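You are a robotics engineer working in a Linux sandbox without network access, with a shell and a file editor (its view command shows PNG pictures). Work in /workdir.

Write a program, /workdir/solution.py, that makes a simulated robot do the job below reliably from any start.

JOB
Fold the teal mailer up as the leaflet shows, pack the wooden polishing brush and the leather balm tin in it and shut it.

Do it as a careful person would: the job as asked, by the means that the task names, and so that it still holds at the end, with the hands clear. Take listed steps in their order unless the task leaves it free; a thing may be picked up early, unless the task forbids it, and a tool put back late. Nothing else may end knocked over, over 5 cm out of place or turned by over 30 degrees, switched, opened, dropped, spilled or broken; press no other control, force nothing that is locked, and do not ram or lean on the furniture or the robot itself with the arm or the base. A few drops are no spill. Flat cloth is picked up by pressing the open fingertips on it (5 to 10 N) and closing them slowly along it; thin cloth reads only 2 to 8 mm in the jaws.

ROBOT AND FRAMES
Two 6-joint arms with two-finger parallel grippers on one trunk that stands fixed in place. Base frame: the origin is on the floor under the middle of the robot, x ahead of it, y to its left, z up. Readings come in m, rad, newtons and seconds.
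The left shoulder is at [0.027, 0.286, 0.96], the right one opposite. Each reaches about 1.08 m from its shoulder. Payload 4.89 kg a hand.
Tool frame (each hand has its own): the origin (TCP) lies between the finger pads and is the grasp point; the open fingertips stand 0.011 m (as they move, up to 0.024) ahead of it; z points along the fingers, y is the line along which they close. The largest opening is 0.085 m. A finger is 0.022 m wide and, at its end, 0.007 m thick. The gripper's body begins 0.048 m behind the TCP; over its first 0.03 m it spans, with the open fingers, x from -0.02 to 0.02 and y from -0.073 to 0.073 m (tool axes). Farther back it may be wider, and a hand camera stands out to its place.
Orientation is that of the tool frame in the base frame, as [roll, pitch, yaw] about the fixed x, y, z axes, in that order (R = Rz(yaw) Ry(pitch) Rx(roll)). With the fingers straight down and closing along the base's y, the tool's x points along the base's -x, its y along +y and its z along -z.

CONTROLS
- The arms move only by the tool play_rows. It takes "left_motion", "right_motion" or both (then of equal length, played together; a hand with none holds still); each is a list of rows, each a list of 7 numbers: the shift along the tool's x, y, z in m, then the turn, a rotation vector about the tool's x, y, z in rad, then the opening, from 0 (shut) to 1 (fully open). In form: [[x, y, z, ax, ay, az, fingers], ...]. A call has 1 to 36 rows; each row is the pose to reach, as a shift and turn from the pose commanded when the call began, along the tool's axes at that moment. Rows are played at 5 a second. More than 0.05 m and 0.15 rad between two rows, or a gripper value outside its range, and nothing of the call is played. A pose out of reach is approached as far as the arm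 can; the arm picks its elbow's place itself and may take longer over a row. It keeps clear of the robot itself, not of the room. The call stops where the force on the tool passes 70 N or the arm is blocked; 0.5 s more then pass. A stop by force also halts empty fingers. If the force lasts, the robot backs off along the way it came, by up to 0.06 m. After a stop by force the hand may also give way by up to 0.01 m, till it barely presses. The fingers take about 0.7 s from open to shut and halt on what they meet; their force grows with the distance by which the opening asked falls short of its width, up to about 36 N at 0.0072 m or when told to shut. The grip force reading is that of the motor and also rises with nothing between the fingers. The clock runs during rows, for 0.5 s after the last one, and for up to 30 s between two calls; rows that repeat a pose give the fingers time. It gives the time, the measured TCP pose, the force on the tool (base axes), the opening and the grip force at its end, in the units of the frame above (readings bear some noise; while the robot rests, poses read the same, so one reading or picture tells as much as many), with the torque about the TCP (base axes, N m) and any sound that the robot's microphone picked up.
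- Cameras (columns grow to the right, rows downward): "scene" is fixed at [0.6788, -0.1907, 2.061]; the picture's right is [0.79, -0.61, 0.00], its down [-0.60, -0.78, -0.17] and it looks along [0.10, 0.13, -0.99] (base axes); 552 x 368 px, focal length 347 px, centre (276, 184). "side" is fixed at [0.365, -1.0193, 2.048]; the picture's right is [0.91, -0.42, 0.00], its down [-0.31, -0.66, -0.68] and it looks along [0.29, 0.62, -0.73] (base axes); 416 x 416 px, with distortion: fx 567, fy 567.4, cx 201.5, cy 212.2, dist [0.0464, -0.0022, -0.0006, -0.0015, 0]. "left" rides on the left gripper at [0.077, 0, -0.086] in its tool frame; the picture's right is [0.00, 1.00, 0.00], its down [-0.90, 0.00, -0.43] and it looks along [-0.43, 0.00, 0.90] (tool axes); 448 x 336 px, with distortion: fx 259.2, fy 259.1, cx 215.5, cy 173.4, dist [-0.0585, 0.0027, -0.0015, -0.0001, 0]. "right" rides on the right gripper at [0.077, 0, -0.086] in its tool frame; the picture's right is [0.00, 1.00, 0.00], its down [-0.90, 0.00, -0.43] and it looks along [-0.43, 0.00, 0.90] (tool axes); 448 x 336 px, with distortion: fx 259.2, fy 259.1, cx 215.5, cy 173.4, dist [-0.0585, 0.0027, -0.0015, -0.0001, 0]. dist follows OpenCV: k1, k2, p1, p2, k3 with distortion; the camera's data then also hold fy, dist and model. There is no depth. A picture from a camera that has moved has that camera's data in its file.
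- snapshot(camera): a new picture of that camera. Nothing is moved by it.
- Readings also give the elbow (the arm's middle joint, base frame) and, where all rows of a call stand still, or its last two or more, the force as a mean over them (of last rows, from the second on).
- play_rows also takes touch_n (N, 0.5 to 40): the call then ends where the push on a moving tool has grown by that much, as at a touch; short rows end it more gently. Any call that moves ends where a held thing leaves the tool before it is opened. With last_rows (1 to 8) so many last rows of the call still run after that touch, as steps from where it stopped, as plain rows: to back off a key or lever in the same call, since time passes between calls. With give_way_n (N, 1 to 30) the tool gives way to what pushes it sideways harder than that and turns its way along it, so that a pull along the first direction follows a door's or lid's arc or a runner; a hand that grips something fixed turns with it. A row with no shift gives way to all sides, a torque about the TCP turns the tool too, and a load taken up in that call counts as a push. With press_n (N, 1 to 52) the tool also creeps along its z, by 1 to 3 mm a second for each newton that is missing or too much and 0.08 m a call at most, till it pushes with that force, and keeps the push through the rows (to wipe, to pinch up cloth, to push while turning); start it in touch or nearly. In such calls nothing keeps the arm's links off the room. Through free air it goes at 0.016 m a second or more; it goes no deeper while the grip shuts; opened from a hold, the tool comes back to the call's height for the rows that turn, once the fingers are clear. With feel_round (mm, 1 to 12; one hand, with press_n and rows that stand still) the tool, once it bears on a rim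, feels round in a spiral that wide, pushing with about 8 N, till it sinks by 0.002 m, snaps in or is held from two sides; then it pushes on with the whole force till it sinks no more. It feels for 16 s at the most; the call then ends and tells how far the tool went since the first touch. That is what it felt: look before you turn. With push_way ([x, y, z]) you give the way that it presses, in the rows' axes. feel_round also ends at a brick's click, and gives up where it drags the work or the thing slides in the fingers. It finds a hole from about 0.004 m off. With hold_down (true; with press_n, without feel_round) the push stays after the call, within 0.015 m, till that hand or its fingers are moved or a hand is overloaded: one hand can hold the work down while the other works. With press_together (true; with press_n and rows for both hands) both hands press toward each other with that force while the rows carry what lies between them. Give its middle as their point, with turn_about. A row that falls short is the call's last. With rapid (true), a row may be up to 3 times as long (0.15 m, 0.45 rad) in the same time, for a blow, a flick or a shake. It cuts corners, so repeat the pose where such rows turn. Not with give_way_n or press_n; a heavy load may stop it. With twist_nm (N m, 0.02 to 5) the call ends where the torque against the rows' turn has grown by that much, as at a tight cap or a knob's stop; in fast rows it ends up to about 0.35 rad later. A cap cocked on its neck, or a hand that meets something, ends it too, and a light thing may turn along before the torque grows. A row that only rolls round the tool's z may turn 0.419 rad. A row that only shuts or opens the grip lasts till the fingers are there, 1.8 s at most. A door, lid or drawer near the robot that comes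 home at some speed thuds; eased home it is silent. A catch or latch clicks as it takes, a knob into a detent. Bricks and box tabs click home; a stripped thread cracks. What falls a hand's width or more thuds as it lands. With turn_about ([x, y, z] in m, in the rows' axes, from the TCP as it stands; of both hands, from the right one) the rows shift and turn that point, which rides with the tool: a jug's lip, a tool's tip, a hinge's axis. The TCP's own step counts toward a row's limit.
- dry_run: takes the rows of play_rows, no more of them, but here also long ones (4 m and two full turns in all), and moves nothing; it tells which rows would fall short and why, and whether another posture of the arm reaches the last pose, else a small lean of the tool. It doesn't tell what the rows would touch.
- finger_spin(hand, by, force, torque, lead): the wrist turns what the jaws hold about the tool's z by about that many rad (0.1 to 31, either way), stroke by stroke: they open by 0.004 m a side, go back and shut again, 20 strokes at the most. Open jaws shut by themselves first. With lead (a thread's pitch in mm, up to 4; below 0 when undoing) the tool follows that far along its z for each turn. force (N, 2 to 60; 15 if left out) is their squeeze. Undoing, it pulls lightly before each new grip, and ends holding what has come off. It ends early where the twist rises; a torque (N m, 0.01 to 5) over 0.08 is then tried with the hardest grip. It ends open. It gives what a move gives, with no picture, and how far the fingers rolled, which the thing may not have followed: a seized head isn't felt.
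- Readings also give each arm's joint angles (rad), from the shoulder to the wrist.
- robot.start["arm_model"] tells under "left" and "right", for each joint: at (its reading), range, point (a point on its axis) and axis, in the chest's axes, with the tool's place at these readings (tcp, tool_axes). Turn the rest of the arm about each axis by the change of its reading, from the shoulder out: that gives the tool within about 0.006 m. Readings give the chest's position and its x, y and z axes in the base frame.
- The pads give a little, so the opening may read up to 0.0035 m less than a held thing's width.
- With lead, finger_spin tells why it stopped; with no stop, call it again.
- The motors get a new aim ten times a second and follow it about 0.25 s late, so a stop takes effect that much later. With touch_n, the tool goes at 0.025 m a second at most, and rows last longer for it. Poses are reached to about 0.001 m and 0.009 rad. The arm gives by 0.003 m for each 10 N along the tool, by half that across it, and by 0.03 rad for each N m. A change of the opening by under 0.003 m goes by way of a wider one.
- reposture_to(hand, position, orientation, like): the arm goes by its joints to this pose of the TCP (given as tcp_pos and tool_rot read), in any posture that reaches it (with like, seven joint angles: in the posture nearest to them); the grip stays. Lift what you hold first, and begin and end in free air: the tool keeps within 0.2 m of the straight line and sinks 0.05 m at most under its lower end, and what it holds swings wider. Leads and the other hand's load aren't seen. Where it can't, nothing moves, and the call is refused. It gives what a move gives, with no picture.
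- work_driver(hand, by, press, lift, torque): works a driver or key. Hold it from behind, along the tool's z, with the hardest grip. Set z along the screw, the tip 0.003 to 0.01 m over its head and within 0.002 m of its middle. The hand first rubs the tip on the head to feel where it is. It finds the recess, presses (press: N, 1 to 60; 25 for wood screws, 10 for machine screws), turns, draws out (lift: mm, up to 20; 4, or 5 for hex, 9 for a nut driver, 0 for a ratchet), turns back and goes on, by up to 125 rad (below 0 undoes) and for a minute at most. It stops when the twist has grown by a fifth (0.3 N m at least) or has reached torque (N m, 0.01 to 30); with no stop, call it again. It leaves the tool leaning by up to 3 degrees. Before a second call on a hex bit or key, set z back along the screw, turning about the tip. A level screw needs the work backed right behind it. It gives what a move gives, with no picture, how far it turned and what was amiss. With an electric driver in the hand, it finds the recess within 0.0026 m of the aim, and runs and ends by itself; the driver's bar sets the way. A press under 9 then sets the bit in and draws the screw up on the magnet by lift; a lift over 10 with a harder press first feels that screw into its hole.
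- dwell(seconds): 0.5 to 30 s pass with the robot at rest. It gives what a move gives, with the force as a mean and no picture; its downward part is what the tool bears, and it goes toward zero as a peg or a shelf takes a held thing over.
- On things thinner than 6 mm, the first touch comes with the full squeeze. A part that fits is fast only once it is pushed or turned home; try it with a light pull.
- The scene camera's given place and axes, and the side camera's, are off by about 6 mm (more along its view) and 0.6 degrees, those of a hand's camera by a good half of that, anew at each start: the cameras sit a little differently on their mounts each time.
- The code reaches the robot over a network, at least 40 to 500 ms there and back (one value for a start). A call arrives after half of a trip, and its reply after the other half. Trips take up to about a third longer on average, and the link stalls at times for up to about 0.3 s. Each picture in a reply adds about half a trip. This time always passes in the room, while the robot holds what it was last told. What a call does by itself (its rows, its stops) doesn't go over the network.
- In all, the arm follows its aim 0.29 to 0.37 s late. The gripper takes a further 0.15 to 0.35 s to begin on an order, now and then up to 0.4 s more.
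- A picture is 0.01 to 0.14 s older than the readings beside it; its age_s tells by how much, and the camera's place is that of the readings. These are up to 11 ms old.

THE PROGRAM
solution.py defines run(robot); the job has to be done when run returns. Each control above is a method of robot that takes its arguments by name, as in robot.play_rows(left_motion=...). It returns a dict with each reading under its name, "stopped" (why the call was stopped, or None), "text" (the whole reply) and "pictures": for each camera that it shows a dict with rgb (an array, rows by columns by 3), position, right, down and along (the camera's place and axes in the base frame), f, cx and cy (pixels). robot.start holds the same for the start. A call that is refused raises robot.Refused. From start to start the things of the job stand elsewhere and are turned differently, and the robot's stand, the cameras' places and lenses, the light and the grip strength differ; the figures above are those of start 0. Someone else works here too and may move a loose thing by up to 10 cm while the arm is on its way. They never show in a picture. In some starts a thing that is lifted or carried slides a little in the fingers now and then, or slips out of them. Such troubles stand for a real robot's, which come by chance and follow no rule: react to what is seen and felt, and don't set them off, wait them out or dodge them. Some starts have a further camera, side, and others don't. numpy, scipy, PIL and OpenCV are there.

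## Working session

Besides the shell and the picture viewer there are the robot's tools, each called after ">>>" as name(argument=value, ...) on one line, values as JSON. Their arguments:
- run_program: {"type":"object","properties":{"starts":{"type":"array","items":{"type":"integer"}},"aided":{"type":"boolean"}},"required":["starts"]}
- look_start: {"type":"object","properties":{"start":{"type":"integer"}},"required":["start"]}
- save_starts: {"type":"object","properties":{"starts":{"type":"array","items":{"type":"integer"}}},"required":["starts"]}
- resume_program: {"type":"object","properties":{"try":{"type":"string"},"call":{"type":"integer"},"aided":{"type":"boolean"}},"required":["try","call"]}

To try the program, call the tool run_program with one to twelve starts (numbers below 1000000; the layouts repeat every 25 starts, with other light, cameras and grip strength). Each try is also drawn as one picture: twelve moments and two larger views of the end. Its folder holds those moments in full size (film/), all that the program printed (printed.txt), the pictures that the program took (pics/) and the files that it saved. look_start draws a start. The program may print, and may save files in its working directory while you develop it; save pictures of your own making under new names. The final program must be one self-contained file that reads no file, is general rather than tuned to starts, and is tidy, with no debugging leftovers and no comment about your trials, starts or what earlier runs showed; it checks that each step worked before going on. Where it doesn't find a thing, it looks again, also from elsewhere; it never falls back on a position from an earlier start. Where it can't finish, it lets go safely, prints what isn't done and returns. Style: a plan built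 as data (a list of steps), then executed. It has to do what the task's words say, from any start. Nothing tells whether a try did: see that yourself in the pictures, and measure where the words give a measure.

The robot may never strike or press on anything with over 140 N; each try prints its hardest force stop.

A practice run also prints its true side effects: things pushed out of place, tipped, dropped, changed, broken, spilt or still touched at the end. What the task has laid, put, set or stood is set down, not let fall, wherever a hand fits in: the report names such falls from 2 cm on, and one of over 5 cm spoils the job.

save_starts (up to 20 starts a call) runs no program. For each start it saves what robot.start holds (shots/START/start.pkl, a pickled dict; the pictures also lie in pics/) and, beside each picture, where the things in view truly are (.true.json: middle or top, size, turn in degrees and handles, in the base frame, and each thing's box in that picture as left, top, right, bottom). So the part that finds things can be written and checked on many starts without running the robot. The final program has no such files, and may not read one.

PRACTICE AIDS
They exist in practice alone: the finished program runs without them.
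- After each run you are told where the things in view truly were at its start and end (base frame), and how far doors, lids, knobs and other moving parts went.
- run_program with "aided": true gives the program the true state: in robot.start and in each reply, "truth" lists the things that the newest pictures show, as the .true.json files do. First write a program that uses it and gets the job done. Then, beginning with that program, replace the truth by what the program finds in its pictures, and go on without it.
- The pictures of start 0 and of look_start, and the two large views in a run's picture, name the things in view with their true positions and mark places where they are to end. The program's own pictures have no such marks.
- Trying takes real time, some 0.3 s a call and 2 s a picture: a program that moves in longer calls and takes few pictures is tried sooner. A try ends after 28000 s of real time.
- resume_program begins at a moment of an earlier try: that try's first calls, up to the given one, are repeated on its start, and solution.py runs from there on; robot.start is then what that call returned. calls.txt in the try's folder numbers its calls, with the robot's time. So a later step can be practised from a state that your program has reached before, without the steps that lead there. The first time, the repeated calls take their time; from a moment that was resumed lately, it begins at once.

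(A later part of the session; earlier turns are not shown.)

```bash
cd /workdir && cat src/a_motion.py src/g_plan.py src/f_job.py
```

```text
import re
from typing import Callable, NamedTuple

import cv2
import numpy as np
from scipy.spatial.transform import Rotation

HANDS = ("left", "right")
SIDE = {"left": 1, "right": -1}
OTHER = {"left": "right", "right": "left"}
JAWS = 85.0          # widest opening, mm
PAD = 11.0           # half a finger's width, mm
FINGER = 6.5         # a finger's thickness at its end, mm
STIFFNESS = 2.2      # how hard a fingertip pushes for each mm that it is held back, N


class Failed(Exception):
    """A step could not be done."""


def cos(deg):
    return np.cos(np.radians(deg))


def sin(deg):
    return np.sin(np.radians(deg))


def ramp(x, x0, x1):
    """0 before x0, 1 after x1, linear in between."""
    return float(np.clip((x - x0) / (x1 - x0), 0, 1))


def tip_reach(gap):
    """How far the fingertips stand ahead of the TCP at this opening (mm)."""
    return np.sqrt(57.5 ** 2 - (gap / 2 - 5.7) ** 2) - 33.1


def attitude(camera, lean=(0, 0)):
    """Fingers down, the hand camera toward the bearing `camera`, the wrist then leant by `lean` (degrees along u, v)."""
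    down = np.array([[cos(camera), sin(camera), 0], [sin(camera), -cos(camera), 0], [0, 0, -1]])
    return Rotation.from_rotvec(np.radians([-lean[1], lean[0], 0])).as_matrix() @ down


class Frame:
    """A frame on the counter top, in mm: u ahead, v to the left, w up."""

    def __init__(self, x, y, z, yaw):
        self.origin = np.array([x, y, z], float)
        self.yaw = float(yaw)
        self.R = Rotation.from_euler("z", yaw, degrees=True).as_matrix()

    def world(self, points):
        return self.origin + np.asarray(points, float) @ self.R.T / 1000

    def local(self, points):
        return (np.asarray(points, float) - self.origin) @ self.R * 1000

    def toward(self, other, share):
        return Frame(*(self.origin + (other.origin - self.origin) * share), self.yaw + (other.yaw - self.yaw) * share)

    def steps(self, other):
        return int(np.linalg.norm(other.origin - self.origin) / 0.012 + abs(other.yaw - self.yaw) / 4) + 1

    def pose(self, place, camera, lean=(0, 0), gap=0.0, point=(0, 0), side=1, roll=0.0):
        """Hand pose that puts `point` of the fingertips' plane (tool x, y) at `place`; side -1 mirrors it in v."""
        rolled = Rotation.from_euler("x", -side * roll, degrees=True).as_matrix()
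        R = self.R @ rolled @ attitude(side * camera, (lean[0], side * lean[1]))
        offset = np.array([point[0], side * point[1], tip_reach(gap)]) / 1000
        return self.world([place[0], side * place[1], place[2]]) - R @ offset, R, gap


def blend(a, b, share):
    """The pose that lies this share of the way from a to b, with b's opening."""
    turn = Rotation.from_matrix(a[1].T @ b[1]).as_rotvec()
    return a[0] + (b[0] - a[0]) * share, a[1] @ Rotation.from_rotvec(turn * share).as_matrix(), b[2]


def between(a, b, step=45.0):
    """Poses from a (left out) to b, at most `step` mm and one row's turn apart."""
    turn = Rotation.from_matrix(a[1].T @ b[1]).as_rotvec()
    most = 0.41 if np.hypot(turn[0], turn[1]) + np.linalg.norm(b[0] - a[0]) < 1e-6 else 0.145
    n = int(np.ceil(max(np.linalg.norm(b[0] - a[0]) * 1000 / step, np.linalg.norm(turn) / most, 1)))
    return [blend(a, b, k / n) for k in range(1, n + 1)]


def lifted(pose, mm):
    return pose[0] + [0, 0, mm / 1000], pose[1], pose[2]


def shut(pose):
    return pose[0], pose[1], 0.0


class Hands:
    """Keeps the commanded poses and turns lists of poses into rows."""

    def __init__(self, robot):
        self.robot = robot
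        self.reply = robot.start
        self.aim = {h: (*self.measured(h), min(JAWS, self.width(h))) for h in HANDS}
        self.trail = []         # both hands' poses, row by row, since they last stood clear
        self.bearing = {}       # how hard a hand that holds the work down is to press
        self.carrying = False
        self.clicks = 0

    def measured(self, hand):
        return (np.array(self.reply[hand + "_tcp_pos"]),
                Rotation.from_euler("xyz", self.reply[hand + "_tool_rot"]).as_matrix())

    def width(self, hand):
        return self.reply[hand + "_width"] * 1000

    def force(self, hand):
        return np.array(self.reply.get(hand + "_mean force", self.reply[hand + "_contact_force"]))

    def move(self, left=None, right=None, step=45.0, may_stop=False, **options):
        """Takes each hand through its list of poses, both at once. True if a touch ended the move, as allowed."""
        paths = {}
        for hand, poses in zip(HANDS, (left, right)):
            if poses:
                stations = [self.aim[hand]] + list(poses)
                paths[hand] = [p for a, b in zip(stations, stations[1:]) for p in between(a, b, step)]
                self.bearing.pop(hand, None)
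        rows = [{hand: path[min(k, len(path) - 1)] for hand, path in paths.items()}
                for k in range(max(map(len, paths.values())))]
        for first in range(0, len(rows), 36):
            done = first + self.play(rows[first:first + 36], options)
            stopped = self.reply["stopped"]
            if stopped and "left the tool" in stopped and not self.carrying:
                for hand, newtons in list(self.bearing.items()):
                    self.bear(hand, newtons)
                rest = {hand: [row[hand] for row in rows[done:]] for hand in paths}
                return self.move(**rest, step=step, may_stop=may_stop, **options)
            if stopped and "left the tool" not in stopped and (may_stop or "touch_n" in options):
                return True
            if stopped:
                raise Failed(stopped.split(";")[0])
        return False

    def play(self, rows, options):
        """Plays one call. Returns how many of its rows were completed."""
        motions = {}
        for hand in rows[0]:
            p0, R0, _ = self.aim[hand]
            motions[hand + "_motion"] = [
                [*map(float, R0.T @ (p - p0)), *map(float, Rotation.from_matrix(R0.T @ R).as_rotvec()), gap / JAWS]
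                for p, R, gap in (row[hand] for row in rows)]
        self.reply = self.robot.play_rows(**motions, **options)
        self.clicks += self.reply["text"].count("click")
        stopped = self.reply["stopped"]
        if stopped or "out of reach" in self.reply["text"]: dprint('   STOP', (stopped or ' '.join(l for l in self.reply["text"].split('\n') if 'reach' in l))[:200], self.force('left').round(), self.force('right').round())
        number = re.search(r"row (\d+)", stopped or "")
        done = int(number.group(1)) - 1 if number else 0 if stopped else len(rows)
        self.trail += [{**self.aim, **row} for row in rows[:done]]
        for hand in HANDS if stopped else rows[0]:
            goal = rows[min(done, len(rows) - 1)].get(hand, self.aim[hand])
            p, R = self.measured(hand)
            free = np.linalg.norm(self.force(hand)) < 2.5
            astray = np.linalg.norm(p - goal[0]) > 0.004
            if stopped or "press_n" in options:
                self.aim[hand] = p - (0 if free else self.force(hand) / STIFFNESS / 1000), R, goal[2]
            else:
                self.aim[hand] = blend(goal, (p, R, goal[2]), free * (1.0 if astray else 0.4))
        return done

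    def one(self, hand, poses, **options):
        return self.move(**{hand: poses}, **options)

    def wait(self, seconds):
        self.reply = self.robot.dwell(seconds=seconds)

    def bear(self, hand, newtons):
        """Shifts the aim of a hand that rests on something till it presses straight down with this force."""
        for _ in range(3):
            excess = self.force(hand) - [0, 0, newtons]
            if np.linalg.norm(excess) < 0.15 * newtons + 1:
                break
            p, R, gap = self.aim[hand]
            shift = np.clip(excess / STIFFNESS * [0.7, 0.7, 1], -8, 8) / 1000
            self.one(hand, [(p + shift, R, gap)] * 3)
        self.bearing[hand] = newtons

    def retrace(self):
        """Backs both hands out along the way they came."""
        way, self.carrying = self.trail[::-1], False
        for first in range(0, len(way), 12):
            self.move(**{hand: [poses[hand] for poses in way[first:first + 12]] for hand in HANDS}, may_stop=True)
        self.trail = []


class Step(NamedTuple):
    what: str
    action: Callable
    arguments: tuple = ()
    station: tuple = ()     # where the mailer has to lie first: depth behind the edge, slack (mm), slack (degrees)
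    result: dict = {}       # the crease angles that the step leaves
    slack: float = 16.0     # how many degrees these may fall short
    check: Callable = None  # a closer look, with the same arguments; it returns what is amiss


def ears(side, angle):
    return {f"{side} front ear": angle, f"{side} back ear": angle}


def side_wall(side, outer, top, inner):
    return {f"{side} outer wall": outer, f"{side} wall top": top, f"{side} inner wall": inner}


PLAN = [
    Step("find the mailer", survey),
    Step("raise the back wall", raise_back_wall, (), (66, 7, 4), {"back wall": 77}),
    Step("raise the front wall", raise_front_wall, (), (66, 25, 20), {"front wall": 79}),
    Step("fold the right ears in", fold_ears, ("right",), (66, 40, 22), ears("right", 80)),
    Step("fold the left ears in", fold_ears, ("left",), (66, 40, 22), ears("left", 80)),
    Step("crease the left side wall", crease_side, ("left",), (32, 4, 2), side_wall("left", 52, 20, 13), 11),
    Step("lock the left side wall", lock_side, ("left",), (32, 30, 10),
         {"front wall": 89, "back wall": 86, **ears("left", 90), **side_wall("left", 90, 93, 87)}),
    Step("lock the right side wall", lock_side, ("right",), (32, 9, 4), {**ears("right", 90), **side_wall("right", 90, 93, 87)}),
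    Step("fold the left wing in", fold_wing, ("left",), (78, 12, 6), {"left wing": 101}, 11),
    Step("fold the right wing in", fold_wing, ("right",), (78, 25, 12), {"right wing": 101}, 11),
    Step("crease the tuck flap", fold_tuck_flap, ("right",), (78, 25, 12), {"tuck flap": 44}, 10),
    Step("pack the polishing brush", pack, (BRUSH,), (78, 35, 15), check=check_packed),
    Step("pack the balm tin", pack, (TIN,), (78, 35, 15), check=check_packed),
    Step("shut the lid", shut_lid, ("right",), (78, 30, 15), {"back wall": 91, "lid": 91, "tuck flap": 88}, check=check_lid),
]
TRIES = 5


def shortfall(job, step):
    """What the last look shows to be missing from the step's result."""
    folds = [f"the {name} stands at {job.state[name]:.0f} degrees" for name, angle in step.result.items()
             if job.state[name] < angle - step.slack]
    return folds or (step.check(job, *step.arguments) if step.check else [])


def perform(job, step):
    """Does the step and checks it, several times if need be. True if it is done."""
    for _ in range(TRIES):
        troubles = []
        try:
            if step.station:
                bring(job, *step.station)
            step.action(job, *step.arguments)
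        except (Failed, job.robot.Refused) as trouble:
            troubles.append(str(trouble))
            job.hands.retrace()
        if job.edge:
            job.look(step.result)
            missing = shortfall(job, step)
            if not missing:
                return True
            troubles += missing
        print(f"Trying to {step.what}: {'; '.join(troubles)}.")
    return False


def run(robot):
    job, left_to_do = Job(robot), list(PLAN)
    try:
        while left_to_do and perform(job, left_to_do[0]):
            left_to_do.pop(0)
    except (Failed, robot.Refused) as trouble:
        print(f"Stopping: {trouble}.")
    if left_to_do:
        print("Not done: " + ", ".join(step.what for step in left_to_do) + ".")
    else:
        print("The mailer is folded, packed and shut.")


TABLE_HEIGHT = 760.0    # where the search for the counter's height begins, mm
WORK_SIDE = -35.0       # the mailer is folded this far to the left of the robot's middle, mm
OVERVIEW = ((-110, 120, 280), 140, (-23, 19))     # where the hands wait and watch: place, camera's bearing, lean
OVERHEAD = ((-45, 95, 250), 90, (0, 5))           # from here the whole floor shows
SIDELONG = ((0, 220, 120), 90, (0, 45))           # from here the lid shows edge on
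SURVEY = (((0, 120, 230), 90, (0, 10)), ((-10, 140, 230), 220, (0, 0)), OVERVIEW)


class Job:
    """What the robot knows of the mailer, the counter and its cameras, and its ways of finding out."""

    def __init__(self, robot):
        self.robot, self.hands = robot, Hands(robot)
        self.state = {**dict.fromkeys(["x", "y", "yaw", *MAILER.names], 0.0), "z": TABLE_HEIGHT}
        self.edge = None
        self.sights = []        # the hands' latest pictures of the mailer
        self.handled = set()    # the items that have been lifted, and so may have fallen

    @property
    def box(self):
        return Frame(*(self.state[key] / 1000 for key in "xyz"), self.state["yaw"])

    @box.setter
    def box(self, frame):
        self.state.update(x=frame.origin[0] * 1000, y=frame.origin[1] * 1000, yaw=frame.yaw)

    def station(self, depth, beside=None):
        """The place square to the counter's edge and this far behind it."""
        return Frame(*self.edge.world((depth, self.edge.local(beside.origin)[1] if beside else WORK_SIDE, 0)), self.edge.yaw)

    def over_floor(self, point):
        u, v, _ = self.box.local(point)
        return abs(u) < HALF_DEPTH and abs(v) < HALF_WIDTH

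    def within_reach(self, point):
        u, v, _ = self.edge.local(point)
        return 0 < u < 480 and abs(v) < 600

    def on_counter(self, point):
        return self.within_reach(point) and not self.over_floor(point)

    def views(self, *names):
        return [View(name, self.robot.snapshot(camera=name)["pictures"][name], self.hands.width(name) if name in HANDS else None)
                for name in names]

    def stand(self, place, camera, lean):
        """Brings both open hands to mirrored posts above the mailer."""
        frame = Frame(*self.box.origin, 0)
        self.hands.move(**{hand: [frame.pose(place, camera, lean, JAWS, side=SIDE[hand])] for hand in HANDS})
        self.hands.trail = [dict(self.hands.aim)]

    def peer(self, post):
        """Takes pictures from this post, then stands back."""
        self.stand(*post)
        self.sights = self.views(*HANDS)
        if post != OVERVIEW:
            self.stand(*OVERVIEW)

    def look(self, result=None):
        """Stands back and sees how the mailer is now; `result` is what the last step should have changed."""
        for _ in range(3):
            self.peer(OVERVIEW)
            state = track(self.state, self.sights, result or {})
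            self.log_look(state, result)
            if agreement(state, self.sights) > 0.6:
                self.state = state
                return
            self.state = search(self.state, self.views("scene"), self.state["yaw"] + np.arange(-60, 61, 15))
            if not self.within_reach(self.box.origin):
                break
        raise Failed("the mailer does not show as it should")

    def glance(self):
        """Whether the mailer still lies where it was seen, judged from where the hands are."""
        views = self.views(*HANDS)
        seen = refine(self.state, views, {"x": 10, "y": 10, "yaw": 5})
        dprint('   glance', round(agreement(seen, views), 2), [round(seen[k] - self.state[k], 1) for k in ("x", "y", "yaw")])
        return agreement(seen, views) > 0.45 and all(abs(seen[key] - self.state[key]) < 3 for key in ("x", "y", "yaw"))

    def locate(self, item, views, heights, allowed):
        """The frame under the item, at one of these heights above the counter; None if it does not show."""
        looks = item.looks if item in self.handled else item.looks[:1]
        frames = (spot(*look, views, self.state, self.state["z"] + np.array(heights), allowed) for look in looks)
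        return next(filter(None, frames), None)

    def packed(self, item):
        """Where the last look shows the item in the mailer, or None."""
        if item not in self.handled:
            return None
        return self.locate(item, self.sights, np.arange(CARD, HEIGHT + 5, 10), self.over_floor)

    def find(self, item):
        """Looks for the item on the counter: from afar, then with its hand from several posts."""
        frame = spot(*item.looks[0], self.views("scene"), self.state, [self.state["z"]], self.on_counter)
        for u, v in ((40, 290), (130, 420), (-60, 220), (-60, 420)):
            if frame is None:
                post = Frame(*self.box.origin, 0).pose((u, v, 300), 180, (0, 0), JAWS, side=SIDE[item.hand])
                self.hands.one(item.hand, [post])
                frame = self.locate(item, self.views(item.hand), [0], self.on_counter)
        if frame is None:
            raise Failed(f"the {item.name} is nowhere to be seen")
        return frame


def spot_sheet(job):
    """Finds the flat mailer roughly, taking the arms out of the way if they hide it."""
    for aside in (None, 400, 560):
        if aside:
            stance = Frame(0.45, 0, 1.15, 0)
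            job.hands.move(**{hand: [stance.pose((0, aside, 0), 180, (-20, 0), JAWS, side=SIDE[hand])] for hand in HANDS})
        for name in ("scene", *HANDS):
            views = job.views(name)
            state = search(job.state, views, range(-180, 180, 15), z=40)
            state = refine(state, views, {"x": 50, "y": 50, "z": 50, "yaw": 20})
            found, due = evidence(state, views).sum(1)
            if found > max(120, 0.6 * due):
                return state
    raise Failed("the mailer is nowhere to be seen")


def feel_height(job):
    """The counter's height, from a light touch on the card (mm)."""
    hands = job.hands
    hands.one("left", [job.box.pose((0, 30, w), 180) for w in (40, 12)])
    for w in (-2, -6, -10):
        hands.one("left", [job.box.pose((0, 30, w), 180)], step=5)
        hands.wait(0.5)
        if hands.force("left")[2] > 6:
            height = hands.measured("left")[0][2] * 1000 - tip_reach(0) - CARD + 0.5
            hands.one("left", [job.box.pose((0, 60, 100), 180)])
            return height
    raise Failed("the fingers did not meet the mailer")


def survey(job):
    """Views the flat mailer from all sides. Its known shape tells how the cameras sit."""
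    job.state = spot_sheet(job)
    views = []
    for post in SURVEY:
        job.stand(*post)
        views += job.views(*HANDS)
    state = climb(job.state, lambda trial: overlap(trial, views), {"x": 16, "y": 16, "z": 8, "yaw": 4})
    state = refine(state, views, {"x": 50, "y": 50, "z": 20, "yaw": 20})
    views += job.views("scene")
    spread = {(name, k): (2.5 if k < 3 else 0.25) * (1 if name in HANDS else 2.5) for name in (*HANDS, "scene") for k in range(6)}
    spread.update(x=50, y=50, yaw=20)
    state = refine(state, views, {**spread, "z": 20}, (9, 9, 6, 4, 3, 2, 2))
    dprint('survey', {k: round(float(state[k]), 1) for k in ("x", "y", "z", "yaw")}, [round(float(agreement(state, [v])), 2) for v in views])
    if any(max(agreement(state, [view]) for view in views[k:k + 2]) < 0.7 for k in range(0, len(views) - 1, 2)):
        raise Failed("the views of the mailer do not agree")
    job.state = state
    job.state = refine({**state, "z": feel_height(job)}, views, spread, (3, 2, 2))
    job.edge = counter_edge(job.state, views)
    dprint('edge', job.edge.origin, job.edge.yaw)


def bring(job, depth, slack, turn):
    """Slides the mailer till it lies `depth` behind the counter's edge and square to it, within `slack` mm and `turn` degrees."""
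    for _ in range(5):
        u, v, _ = job.edge.local(job.box.origin)
        askew = abs(job.box.yaw - job.edge.yaw)
        if abs(u - depth) < slack and askew < turn and (abs(v - WORK_SIDE) < 30 or job.state["back wall"] > 30):
            return
        if job.state["front wall"] < 30:
            square_up(job, depth)
        elif u - depth > max(slack / 2, 5 * (askew - turn)):
            draw_forward(job, "right", depth)
        else:
            push_back(job, "right", max(depth, u + 5 * askew + 10))
        job.look()
    raise Failed("the mailer would not slide into place")
```

```bash
cd /workdir && cat src/c_fold.py src/d_lid.py
```

```text
WALL_REST = 75.0     # where an overfolded wall springs back to, degrees
SETTING = 7.0        # how long a crease is held overfolded so that it takes its set, s


def swing(angle, radius, behind=0.0):
    """A point `radius` from a crease and `behind` a panel that is folded by `angle`: (outward, up)."""
    return radius * cos(angle) + behind * sin(angle), radius * sin(angle) - behind * cos(angle)


def hold(job, hand, approach, place, camera, lean, gap=0.0, high=110, newtons=32):
    """Presses the mailer down with the fingertips, while the other hand goes through `approach`. Returns the way out."""
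    def at(above):
        pose = job.box.pose((place[0], place[1], place[2] + above), camera, lean, gap, side=SIDE[hand])
        return lifted(pose, PAD * abs(pose[1][2, 0]) + FINGER * abs(pose[1][2, 1]))
    job.hands.move(**{hand: [at(high), at(10), at(3), at(-3), at(-0.28 * newtons)], OTHER[hand]: approach})
    job.hands.bear(hand, newtons)
    return [at(0), at(high)]


def square_up(job, depth):
    """Cages the sheet between two fingertips in opposite inner corners and slides it to its station."""
    box, hands, goal = job.box, job.hands, job.station(depth)
    rear = "left" if goal.yaw > box.yaw else "right"

    def at(frame, hand, du, dv, w):
        way = 1 if hand == rear else -1
        return frame.pose((way * (66 + du), 161 + dv, w), 180, (-10 * (way > 0), 0), 0, (way * PAD, -FINGER), SIDE[hand])

    def both(stations, **options):
        hands.move(**{h: [at(f, h, *place) for f, *place in stations] for h in HANDS}, **options)
    both([(box, 9, 9, 70)])
    if not job.glance():
        return
    both([(box, 9, 9, 8)])
    both([(box, 9, 9, -2), (box, 9, 0, -2), (box, 0, 0, -2)], step=5)
    job.log('caged')
    count = box.steps(goal)
    both([(box.toward(goal, min(1, k / count)), 0, 0, -2) for k in range(1, count + 2)])
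    job.box = goal
    job.log('slid')
    both([(job.box, 4, 4, 0), (job.box, 5, 5, 15), (job.box, 5, 5, 80)])


def raise_back_wall(job):
    """Tips the sheet over the counter's edge to get a finger under the lid, then swings lid and wall over."""
    box, hands = job.box, job.hands
    grip = dict(camera=180, lean=(-60, 0))

    def tipper(w):
        return box.pose((-108, 0, w), gap=60, point=(PAD, 0), **grip)

    def peg(angle, radius, v, lean=60, turn=0, behind=12):
        out, up = swing(angle, radius, behind)
        return box.pose((HALF_DEPTH + out, v, up), -90 - turn, (lean * sin(turn), lean * cos(turn)))
    hands.move(left=[peg(0, 135, 175, behind=-70), peg(0, 135, 175, behind=-12)], right=[tipper(60), tipper(12)])
    hands.move(right=[tipper(-8)], step=7)
    job.log('tipped')
    hands.move(left=[peg(0, 135, 130, behind=-12)], step=20)
    job.log('in')
    hands.move(right=[tipper(15)], step=7)
    leave = hold(job, "right", None, (-31, 0, CARD), gap=60, high=15, **grip)
    job.log('held')
    stroke = [peg(*p) for p in ((18, 125, 122, 64, 3), (32, 118, 113, 68, 8), (45, 115, 103, 68, 13), (58, 115, 93, 64, 18),
                                (72, 115, 84, 57, 23), (90, 118, 78, 48, 30), (108, 118, 74, 40, 38), (124, 112, 72, 33, 45))]
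    hands.one("left", stroke[:4])
    job.log('58')
    hands.one("left", stroke[4:] + [peg(a, 105, 72, 25, 45, 9) for a in (135, 143)])
    job.log('138')
    hands.wait(SETTING)
    job.log('set')
    hands.one("left", stroke[:3:-1] + [peg(66, 115, 130, 55, 15), peg(66, 115, 210, 50, 5)])
    job.log('rel')
    hands.move(right=leave)


def raise_front_wall(job):
    """Hooks a finger under the overhanging front wall and swings it over."""
    box, hands = job.box, job.hands

    def at(out, up):
        return box.pose((-HALF_DEPTH - out, 28, up), 180, (-45, 0), 0, (-PAD, 0), side=-1)
    leave = hold(job, "left", [at(100, 60), at(90, -25)], (12, 45, CARD), 180, (0, 20))
    job.log('held')
    hands.one("right", [at(45, -25)] + [at(*swing(a, 46, behind)) for a, behind in ((0, 18), (20, 10), (40, 3))]
              + [at(*swing(a, 46, 1.5)) for a in (60, 80, 100, 115, 128, 136, 140)])
    job.log('136')
    hands.wait(SETTING)
    job.log('set')
    hands.one("right", [at(*swing(a, 46, 1.5)) for a in (120, 95, 70)] + [at(50, 50), at(50, 110)])
    job.log('rel')
    hands.one("left", leave)


def draw_forward(job, hand, depth):
    """Pulls the mailer by the foot of its front wall with two fingertips, which also sets it square."""
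    goal = job.station(depth, job.box)

    def at(frame, u, w):
        return frame.pose((u, 0, w), 180, (0, 0), 70, (PAD, 0))
    foot = CARD / 2 - HALF_DEPTH - 1
    job.hands.one(hand, [at(job.box, foot + 16, 110), at(job.box, foot + 16, 20)])
    job.hands.one(hand, [at(job.box, foot + 16, 7), at(job.box, foot, 7), at(goal, foot, 7)], step=8)
    job.box = goal
    job.hands.one(hand, [at(goal, foot + 16, 9), at(goal, foot + 16, 110)])


def flap_path(job, side, crease, root, way, tilt, height, reach, last, lean):
    """Fingertip poses that swing a side flap of an upright panel round to `last` degrees and back.

    The panel rises from `root` (u, w) at `tilt` degrees; `way` is 1 at the back of the box, -1 at its front."""
    def at(angle, radius, rise=0.0):
        early = ramp(angle, 110, 15)
        out, inward = swing(angle, radius, 1.5 + 11 * abs(cos(angle)) + 6.5 * sin(angle))
        u, w = swing(tilt, height, -inward)
        return job.box.pose((way * (root[0] + u), crease + out, root[1] + w + rise), 180,
                            (way * 12 * early - 20 * (1 - early) * (way > 0), lean + 14 * early), side=side)
    stroke = [at(a, reach) for a in (-18, 15, 45, 75, 100, 125, last - 10, last, last)]
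    back = [at(a, reach) for a in (last - 30, last - 60)] + [at(70, reach + 6), at(60, reach + 30, 20)]
    return [at(-12, reach + 45, 70), at(-12, reach + 45)], stroke + back


def fold_ears(job, hand):
    leave = hold(job, OTHER[hand], [job.box.pose((-100, 200, 130), 180, (-15, 30), side=SIDE[hand])], (0, 36, CARD), 90, (0, 15))
    for way, wall in ((-1, "front wall"), (1, "back wall")):
        tilt = max(WALL_REST, job.state[wall] - 4)
        entry, stroke = flap_path(job, SIDE[hand], EAR_CREASE, (HALF_DEPTH, CARD / 2), way, tilt, 18, 47, 158, 31)
        job.hands.one(hand, entry + stroke[:9])
        job.log('ear')
        job.hands.one(hand, stroke[9:] + [lifted(stroke[-1], 60)])
        job.log('rel')
    job.hands.one(OTHER[hand], leave)


def hold_by_ears(job, hand, approach):
    """Presses two ears down and toward each other, which stands the front and back walls upright."""
    def at(tilt, depth=0.0):
        out, up = swing(tilt, 57, -39)
        return job.box.pose((0, EAR_CREASE + 6, CARD / 2 + up - depth), 90, (0, 0),
                            min(JAWS, 2 * (HALF_DEPTH + out) - FINGER), side=SIDE[hand])
    job.hands.move(**{hand: [at(71, -50), at(71, -8)], OTHER[hand]: approach})
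    job.hands.one(hand, [at(71, -2), at(71, 2)] + [at(t, 3) for t in (73, 76, 79, 82, 85, 88, 91, 91, 91)])
    job.log('on ears')
    job.hands.bear(hand, 10)
    return [at(91), at(80, -4), at(71, -8), at(71, -60)]


class SideWall:
    """Finger paths for one side wall, given by how far out from its foot the inner or outer finger stands."""

    def __init__(self, job, hand):
        self.job, self.hand, self.side = job, hand, SIDE[hand]

    def hook(self, angle, u=-47, gap=0):
        out, up = swing(angle, 100, 1.5)
        return self.job.box.pose((u, HALF_WIDTH + out, up - 12), 180, (-45, 0), gap, (-PAD, -gap / 2 - FINGER), self.side)

    def over(self, u, out, up, lean=-5, gap=52):
        return self.job.box.pose((u, HALF_WIDTH + out, up), 180, (lean, 0), gap, (0, -gap / 2 - FINGER), self.side)

    def astride(self, gap, out, w, u=34, lean=-38, roll=0.0):
        return self.job.box.pose((u, HALF_WIDTH + out, w), 180, (lean, 0), gap, (0, gap / 2), self.side, roll)

    def way_up(self):
        """The approach and the stroke that stand the wall up and lay its inner half over the ears, from how it is now."""
        outer, top, inner = (self.job.state[f"{self.hand} {name}"] for name in ("outer wall", "wall top", "inner wall"))
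        flatten = [self.over(-12, -34, 90, -6), self.over(-8, -44, 80), self.over(-8, -49, HEIGHT + 7)]
        if outer + top + inner < 74:
            first = -5 if outer < 38 else 20
            return ([lifted(self.hook(first + 5, -85), 70), self.hook(first, -85)],
                    [self.hook(a) for a in (-5, 8, 20, 32, 44) if a >= first]
                    + [self.hook(56, -45, 20), self.hook(68, -42, 40), self.hook(80, -39, 52)]
                    + [self.over(-35, 3, 94, -36), self.over(-25, -8, 98, -24), self.over(-18, -20, 97, -14)] + flatten)
        if top < 36:
            return ([self.over(-8, 60, 170), self.over(-8, 55, 92)],
                    [self.over(-8, 25, 93), self.over(-8, 0, 95), self.over(-8, -20, 95)] + flatten)
        return ([self.astride(70, 70, 130, 0, -8, 38), self.astride(70, 62, 46, 0, -8, 38)],
                [self.astride(gap, out, w, 0, -8, roll) for gap, out, w, roll in (
                    (70, 35, 45, 38), (68, 18, 46, 34), (62, 6, 48, 26), (56, 3, 52, 15), (52, 3, 58, 5))])


def splayed(job, hand):
    """Whether an ear stands so far out that it would block the side wall."""
    dprint('   ears', [round(gauge(job.state, job.sights, f"{hand} {ear}")) for ear in ("front ear", "back ear")])
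    return any(gauge(job.state, job.sights, f"{hand} {ear}") < least for ear, least in (("front ear", 74), ("back ear", 76)))


def crease_side(job, hand):
    """Hooks a finger under the overhanging side wall, swings it up and creases its inner half over."""
    wall, hands = SideWall(job, hand), job.hands
    approach, stroke = wall.way_up()
    leave = hold(job, OTHER[hand], approach, (6, 40, CARD), 90, (0, 15))
    job.log('held')
    hands.one(hand, stroke)
    job.log('flat')
    hands.wait(3)
    hands.one(hand, [wall.over(-8, -34, 90), wall.over(-8, -8, 98), wall.over(-8, 25, 95), wall.over(-8, 55, 92)])
    hands.one(OTHER[hand], leave)


def lock_side(job, hand):
    """Rolls the side wall's inner half down over the ears, pinches it flat and presses its tabs home with the palm."""
    wall, hands, holder = SideWall(job, hand), job.hands, OTHER[hand]
    if job.state[hand + " outer wall"] < 25 and splayed(job, hand):
        fold_ears(job, hand)
        job.look()
    approach, stroke = wall.way_up()
    if job.state[holder + " outer wall"] > 75:
        leave = hold(job, holder, approach, (6, 40, CARD), 90, (0, 15))
    else:
        leave = hold_by_ears(job, holder, approach)
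    job.log('held')
    hands.one(hand, stroke)
    job.log('flat')
    hands.clicks = 0
    if hands.one(hand, [wall.astride(52, 9, 56, 4, -14), wall.astride(52, 9, 45, 18, -26), wall.astride(52, 6, 35)], touch_n=15):
        raise Failed("the inner wall caught on the way down")
    job.log('down')
    pinch = ((48, 28), (44, 22), (38, 20), (32, 21), (27, 23), (23, 25), (19, 27), (15, 29))
    hands.one(hand, [wall.astride(gap, 2, w) for gap, w in pinch] + [shut(wall.astride(15, 2, 29))] * 2)
    job.log('pinch')
    for _ in range(5):
        if hands.width(hand) < 13:
            break
        rocking = ((-30, -6), (-43, -6), (-30, 5), (-38, 0))
        hands.one(hand, [shut(wall.astride(16, 2, 29, lean=lean, roll=roll)) for lean, roll in rocking])
        job.log('rocked')
    p, R, _ = wall.astride(10, 1.5, 10)
    for newtons in (42, 50, 56) if hands.width(hand) < 17 else ():
        hands.one(hand, [(p, R, 15), (p, R, 15), (p, R, 0)], may_stop=True)
        job.log('shut')
        hard = hands.aim[hand][0] - [0, 0, (newtons - hands.force(hand)[2]) / STIFFNESS / 1000]
        hands.one(hand, [(hard, R, gap) for gap in (0, 0, 0, 7, 11, 15, 22)], may_stop=True)
        job.log('pressed')
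        if hands.clicks:
            break
    hands.one(hand, [lifted((p, R, 22), 12), lifted((p, R, 36), 25), lifted((p, R, 36), 80)])
    job.log('rel')
    hands.one(holder, leave)


BACK_TILT = 86.0     # how the back wall stands once the side walls have caught its ears, degrees
HINGE = np.array([HALF_DEPTH, CARD / 2]) + swing(BACK_TILT, HEIGHT)   # the lid's crease (u, w)


def push_back(job, hand, depth):
    """Pushes the mailer by the foot of its front wall with two fingertips, which also sets it square."""
    goal = job.station(depth, job.box)

    def at(frame, u, w):
        return frame.pose((-HALF_DEPTH - CARD / 2 - u, 0, w), 180, (-25, 0), 80, (-PAD, 0))
    job.hands.one(hand, [at(job.box, 25, 130), at(job.box, 25, 22)])
    job.hands.one(hand, [at(job.box, 0, 22), at(goal, 0, 22), at(goal, 0, 22)], step=10)
    job.box = goal
    job.hands.one(hand, [at(goal, 25, 26), at(goal, 30, 130)])


def hold_by_floor(job, hand, approach):
    return hold(job, hand, approach, (-3, 20, CARD), 180, (-15, 8), high=130)


def hold_by_rim(job, hand, approach):
    return hold(job, hand, approach, (-10, HALF_WIDTH + 4, HEIGHT - 2), 90, (0, 25), high=60, newtons=16)


def fold_wing(job, hand):
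    """Swings a wing round to the lid and holds it there, pushing low so that the lid stays up."""
    def at(angle, radius=33, height=30):
        early = ramp(angle, 120, 15)
        out, inward = swing(angle, radius, 1.5 + 11 * abs(cos(angle)) * early + 6.5 * sin(angle))
        u, w = HINGE + swing(BACK_TILT, height, -inward)
        return job.box.pose((u, WING_CREASE + out, w), 180, (15 * early - 30 * (1 - early), 38 + 10 * early), 0,
                            (-PAD * (1 - early) * ramp(angle, 90, 150), 0), SIDE[hand])
    leave = hold_by_floor(job, OTHER[hand], [at(60, 120, 90), at(20, 115, 70), at(-15, 85, 40)])
    job.hands.one(hand, [at(-22, 60), at(-25)] + [at(a) for a in (10, 35, 60, 80)])
    job.log('80')
    job.hands.one(hand, [at(a) for a in (100, 120, 140, 155, 168, 174)])
    job.log('wing')
    job.hands.wait(SETTING - 2)
    job.log('set')
    job.hands.one(hand, [at(a) for a in (150, 125, 100)] + [at(80, 45), at(65, 75, 45), at(60, 110, 80)])
    job.hands.one(OTHER[hand], leave)
    job.log('rel')


def fold_tuck_flap(job, hand):
    """Takes the tuck flap between the jaws and turns it forward about its crease."""
    def at(angle, radius, gap):
        u, w = HINGE + swing(BACK_TILT - 3, LID) + swing(BACK_TILT - 3 + angle, radius)
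        return job.box.pose((u, 25, w), 90, (93 - BACK_TILT - angle, 0), gap, side=SIDE[hand])
    leave = hold_by_rim(job, OTHER[hand], [at(45, 130, 60), at(15, FLAP + 40, 60)])
    job.hands.one(hand, [at(10, FLAP + 15, 60), at(6, 18, 60), at(6, 18, 0)])
    job.log('on flap')
    job.hands.one(hand, [at(a, 18, 0) for a in range(12, 93, 8)])
    job.log('flap')
    job.hands.one(hand, [at(a, 18, 0) for a in range(84, 43, -8)] + [at(44, 18, 30), at(44, FLAP + 40, 30)])
    job.hands.one(OTHER[hand], leave)
    job.log('rel')


def shut_lid(job, hand):
    """Brings the lid down pinched between two fingertips, one on it and one on the tuck flap, which so stays turned in."""
    def spots(lid, flap, on_lid=52, on_flap=37):
        hinge = np.array([HALF_DEPTH, CARD / 2]) + swing(90 - (90 - BACK_TILT) * ramp(lid, 70, 90), HEIGHT)
        return (hinge + swing(180 - lid, LID - on_lid, CARD / 2),
                hinge + swing(180 - lid, LID) + swing(180 - lid + flap, on_flap, CARD / 2))

    def at(spot, finger, gap, lean):
        return job.box.pose((spot[0], -10, spot[1]), 90, (lean, 0), gap, (0, finger * gap / 2), SIDE[hand])

    def on_flap(lid, flap, radius, gap, lean):
        slope = max(0, lid - flap - lean)
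        return lifted(at(spots(lid, flap, on_flap=radius)[1], -1, gap, lean), FINGER * sin(slope))

    def pinch(lid, flap, radius=37):
        rear, front = spots(lid, flap, on_flap=radius)
        du, dw = rear - front
        return at(rear, 1, min(JAWS, np.hypot(du, dw)), -np.degrees(np.arctan2(dw, du)))

    def on_lid(lid, gap, lean):
        return at(spots(lid, 90)[0], 1, gap, lean)
    ajar = 180 - job.state["back wall"] - job.state["lid"]
    strokes = [[pinch(33, 128), pinch(28, 127, 35), pinch(23, 123, 31)], [pinch(18, 118, 26), pinch(13, 108, 20)],
               [on_lid(10, 62, 0), on_lid(5, 70, 8), on_lid(0, 70, 12), on_lid(-5, 70, 12)]]
    if ajar > 65:
        strokes[:0] = [[on_flap(95, 45, 36, 80, -14), on_flap(88, 53, 38, 80, -5), on_flap(80, 63, 39, 80, 3),
                        on_flap(73, 75, 40, 78, 7), on_flap(66, 88, 40, 74, 11), pinch(60, 97, 40)],
                       [pinch(54, 106, 40), pinch(48, 115, 39), pinch(43, 123, 38), pinch(38, 127)]]
    elif ajar > 27:
        strokes[:0] = [[pinch(max(ajar, 42), flap, 40) for flap in (45, 60, 75, 90, 105, 118)] + [pinch(38, 127)]]
    else:
        strokes = strokes[-1:]
    leave = hold_by_rim(job, OTHER[hand], [lifted(strokes[0][0], 70), lifted(strokes[0][0], 20)])
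    job.log('above')
    for stroke in strokes:
        job.hands.one(hand, stroke)
        job.log('lid')
    job.hands.wait(3)
    job.hands.move(**{hand: [on_lid(0, 70, 12), lifted(on_lid(0, 70, 12), 80)], OTHER[hand]: leave})
    job.log('rel')


def check_lid(job, _hand):
    job.peer(SIDELONG)
    job.state["lid"] = gauge(job.state, job.sights, "lid")
    ajar = 180 - job.state["back wall"] - job.state["lid"]
    dprint('   ajar', round(ajar, 1))
    return [f"the lid stands {ajar:.0f} degrees ajar"] if ajar > 5 else []
```

```bash
cd /workdir && cat src/e_pack.py; cat inj2.py; cat runs/039_start114/printed.txt
```

```text
class Item:
    """A thing to pack: its body, its looks (colour and shape; upright first), its place in the mailer and how it is held."""

    def __init__(self, name, hand, body, looks, place, camera, lean):
        self.name, self.hand, self.body, self.looks = name, hand, body, looks
        self.length, self.width, self.height = np.ptp(body, axis=0)
        self.place, self.camera, self.lean = place, camera, lean

    def grip(self, frame, gap, back=0.0):
        """The hand's pose on the item that lies in `frame`, raised by `back`: straight up at first, then along the fingers."""
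        ahead = (self.length - self.width) * 0.08 - max(0, back - 36) * np.tan(np.radians(self.lean))
        return frame.pose((ahead, 0, self.height - 14 + back), 180, (-self.lean, 0), gap)

    def nearest(self, frame, yaw):
        """Of the frames that describe the item as it lies in `frame`, the one whose yaw is nearest to this."""
        turn = (frame.yaw - yaw + 90) % 180 - 90 if self.length > self.width else 0
        return Frame(*frame.origin, yaw + turn)

    def packed(self, box):
        return Frame(*box.world((*self.place, CARD)), box.yaw + self.camera - 180)


BRUSH_BODY, TIN_BODY = rounded_block(110, 32, 0, 29, 4), cylinder(54, 0, 24)
BRUSH = Item("wooden polishing brush", "right", BRUSH_BODY,
             [(wood, rounded_block(110, 32, 19, 29, 4)), (wood_or_bristles, BRUSH_BODY)], (4, 24), 232, 15)
TIN = Item("leather balm tin", "left", TIN_BODY,
           [(green, cylinder(47, 24, 24)), (bare_metal, TIN_BODY), (metal_or_green, on_edge(TIN_BODY))], (23, -37), 144, 20)


def lies_well(item, frame, box):
    """Whether the item lies below the mailer's rim and clear of where the flap and the wings come down."""
    u, v, w = box.local(frame.world(item.body)).T
    return u.min() > -54 and u.max() < 65 and abs(v).max() < 88 and w.max() < HEIGHT - 5


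def shove_aside(job, hand):
    """Draws the mailer toward this hand's side by the inside of its wall, away from a thing that lies against it."""
    job.hands.one(hand, [job.box.pose((-8, v, w), 180, (-20, 0), side=SIDE[hand])
                         for v, w in ((60, 170), (60, 48), (85, 48), (160, 48), (140, 52), (140, 170))], step=20)
    job.look()


def pick(job, item):
    """Finds the item on the counter, takes aim from close by and grips it."""
    hands, hand = job.hands, item.hand
    frame = job.find(item)
    u, v, _ = job.box.local(frame.origin)
    if abs(u) < HALF_DEPTH + 70 and abs(v) < HALF_WIDTH + 75:
        shove_aside(job, "right" if v > 0 else "left")
        frame = job.find(item)
    for back in (150, 70, 70, 70, 70):
        aimed = item.nearest(frame, job.edge.yaw)
        hands.one(hand, [item.grip(aimed, JAWS, back)])
        frame = job.locate(item, job.views(hand), [0], job.on_counter)
        if frame is None:
            raise Failed(f"the {item.name} is not where it was")
        job.log_item(item, frame, back)
        if back < 100 and np.linalg.norm(frame.origin - aimed.origin) < 0.008:
            break
    frame, wide = item.nearest(frame, aimed.yaw), item.width + 26
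    grip = item.grip(frame, item.width)
    hands.one(hand, [item.grip(frame, wide, 70), item.grip(frame, wide, 32)])
    if hands.one(hand, [(*grip[:2], wide)], step=5, touch_n=10):
        raise Failed(f"a finger met something beside the {item.name}")
    hands.one(hand, [shut(grip)] * 2)
    job.log('gripped')
    if abs(hands.width(hand) - item.width + 2) > 6:
        raise Failed(f"the {item.name} is not squarely in the jaws")
    hands.carrying = True
    job.handled.add(item)
    hands.one(hand, [shut(lifted(grip, 15))])


def put(job, item):
    """Carries the item in over the rim and lowers it till it touches the floor."""
    hands, hand, goal = job.hands, item.hand, item.packed(job.box)

    def carried(u, v, w):
        return shut(item.grip(Frame(*job.box.world((u, SIDE[hand] * v, w)), goal.yaw), item.width))

    def above(height):
        return shut(item.grip(goal, item.width, height))
    hands.one(hand, [carried(0, 215, 15), carried(-30, 190, HEIGHT + 18), carried(-30, 60, HEIGHT + 18),
                     above(HEIGHT + 12), above(36), above(18)])
    job.log('over')
    if hands.width(hand) < item.width - 10:
        raise Failed(f"the {item.name} has slipped out")
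    hands.one(hand, [above(-7)], step=2, touch_n=4)
    job.log('down')
    p, R, _ = hands.aim[hand]
    hands.carrying = False
    hands.one(hand, [(p, R, item.width + 7)] * 2)
    job.log('open')
    hands.one(hand, [item.grip(goal, item.width + 7, 30), item.grip(goal, item.width + 7, 100), clear_of_lid(job, hand)])
    job.log('out')


def clear_of_lid(job, hand):
    return job.box.pose((-80, 180, 170), 180, (-15, 0), job.hands.aim[hand][2], side=SIDE[hand])


def slide_into_place(job, item, frame):
    """Presses the fingertips on an item that has fallen into the mailer and draws it to its place."""
    hands, hand, goal = job.hands, item.hand, item.packed(job.box)
    top = Frame(*frame.world((0, 0, item.height)), goal.yaw)

    def above(place, back):
        return place.pose((-back * np.tan(np.radians(item.lean)) * (back > 50), 0, back), 180, (-item.lean, 0), 0, (PAD, 0))
    leave = hold_by_rim(job, OTHER[hand], [above(top, 120), above(top, 40)])
    if hands.one(hand, [above(top, CARD + 15 - job.box.local(top.origin)[2])], step=4, touch_n=3):
        job.log('on item')
        p, R, _ = hands.aim[hand]
        hands.one(hand, [(p + (goal.origin - frame.origin) * [1, 1, 0], R, 0)], step=4, press_n=5)
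        job.log('slid')
    p, R, _ = hands.aim[hand]
    hands.one(hand, [(p - R[:, 2] * 0.1, R, 0), clear_of_lid(job, hand)])
    hands.one(OTHER[hand], leave)


def pack(job, item):
    hands, frame = job.hands, job.packed(item)
    if frame:
        return slide_into_place(job, item, frame)
    try:
        pick(job, item)
        put(job, item)
    except Failed:
        if hands.carrying and (hands.width(item.hand) < item.width - 10 or "left the tool" in (hands.reply["stopped"] or "")):
            p, R, _ = hands.aim[item.hand]
            hands.carrying = False
            hands.one(item.hand, [(p - R[:, 2] * 0.11, R, item.width)])
            hands.trail = []
        raise


def check_packed(job, item):
    job.peer(OVERHEAD)
    frame = job.packed(item)
    return [] if frame and lies_well(item, frame, job.box) else [f"the {item.name} does not lie well in the mailer"]

_play=Hands.play
def _wrap(k,step):
    act=step.action; done=[]
    def action(job,*a):
        rng=np.random.default_rng(int(job.robot.start['left_tcp_pos'][0]*1e4)*31+k)
        if done or rng.uniform()>0.6: return act(job,*a)
        done.append(1); n=[0]; first=rng.integers(2,{1:8,2:4,3:5,4:5,5:3,6:8,7:7,8:5,9:5,10:5,13:6}[k]); f=rng.uniform(.25,.9)
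        def play(rows,options):
            n[0]+=1
            if n[0]>=first and len(rows)>=4:
                m=max(1,int(f*len(rows))); del job.hands.play
                _play(job.hands,rows[:m],options); job.log(f'INJECT {step.what} call {n[0]} row {m}/{len(rows)}')
                raise Failed('inj')
            return _play(job.hands,rows,options)
        job.hands.play=play
        try: act(job,*a)
        finally: job.hands.__dict__.pop('play',None)
    return step._replace(action=action)
for _k in (*range(1,11),13): PLAN[_k]=_wrap(_k,PLAN[_k])
_print=print
def print(*a): dprint('PRINT',*a); _print(*[x[:60] for x in a]) if not a[0].startswith('Trying') else None
The mailer is folded, packed and shut.
```

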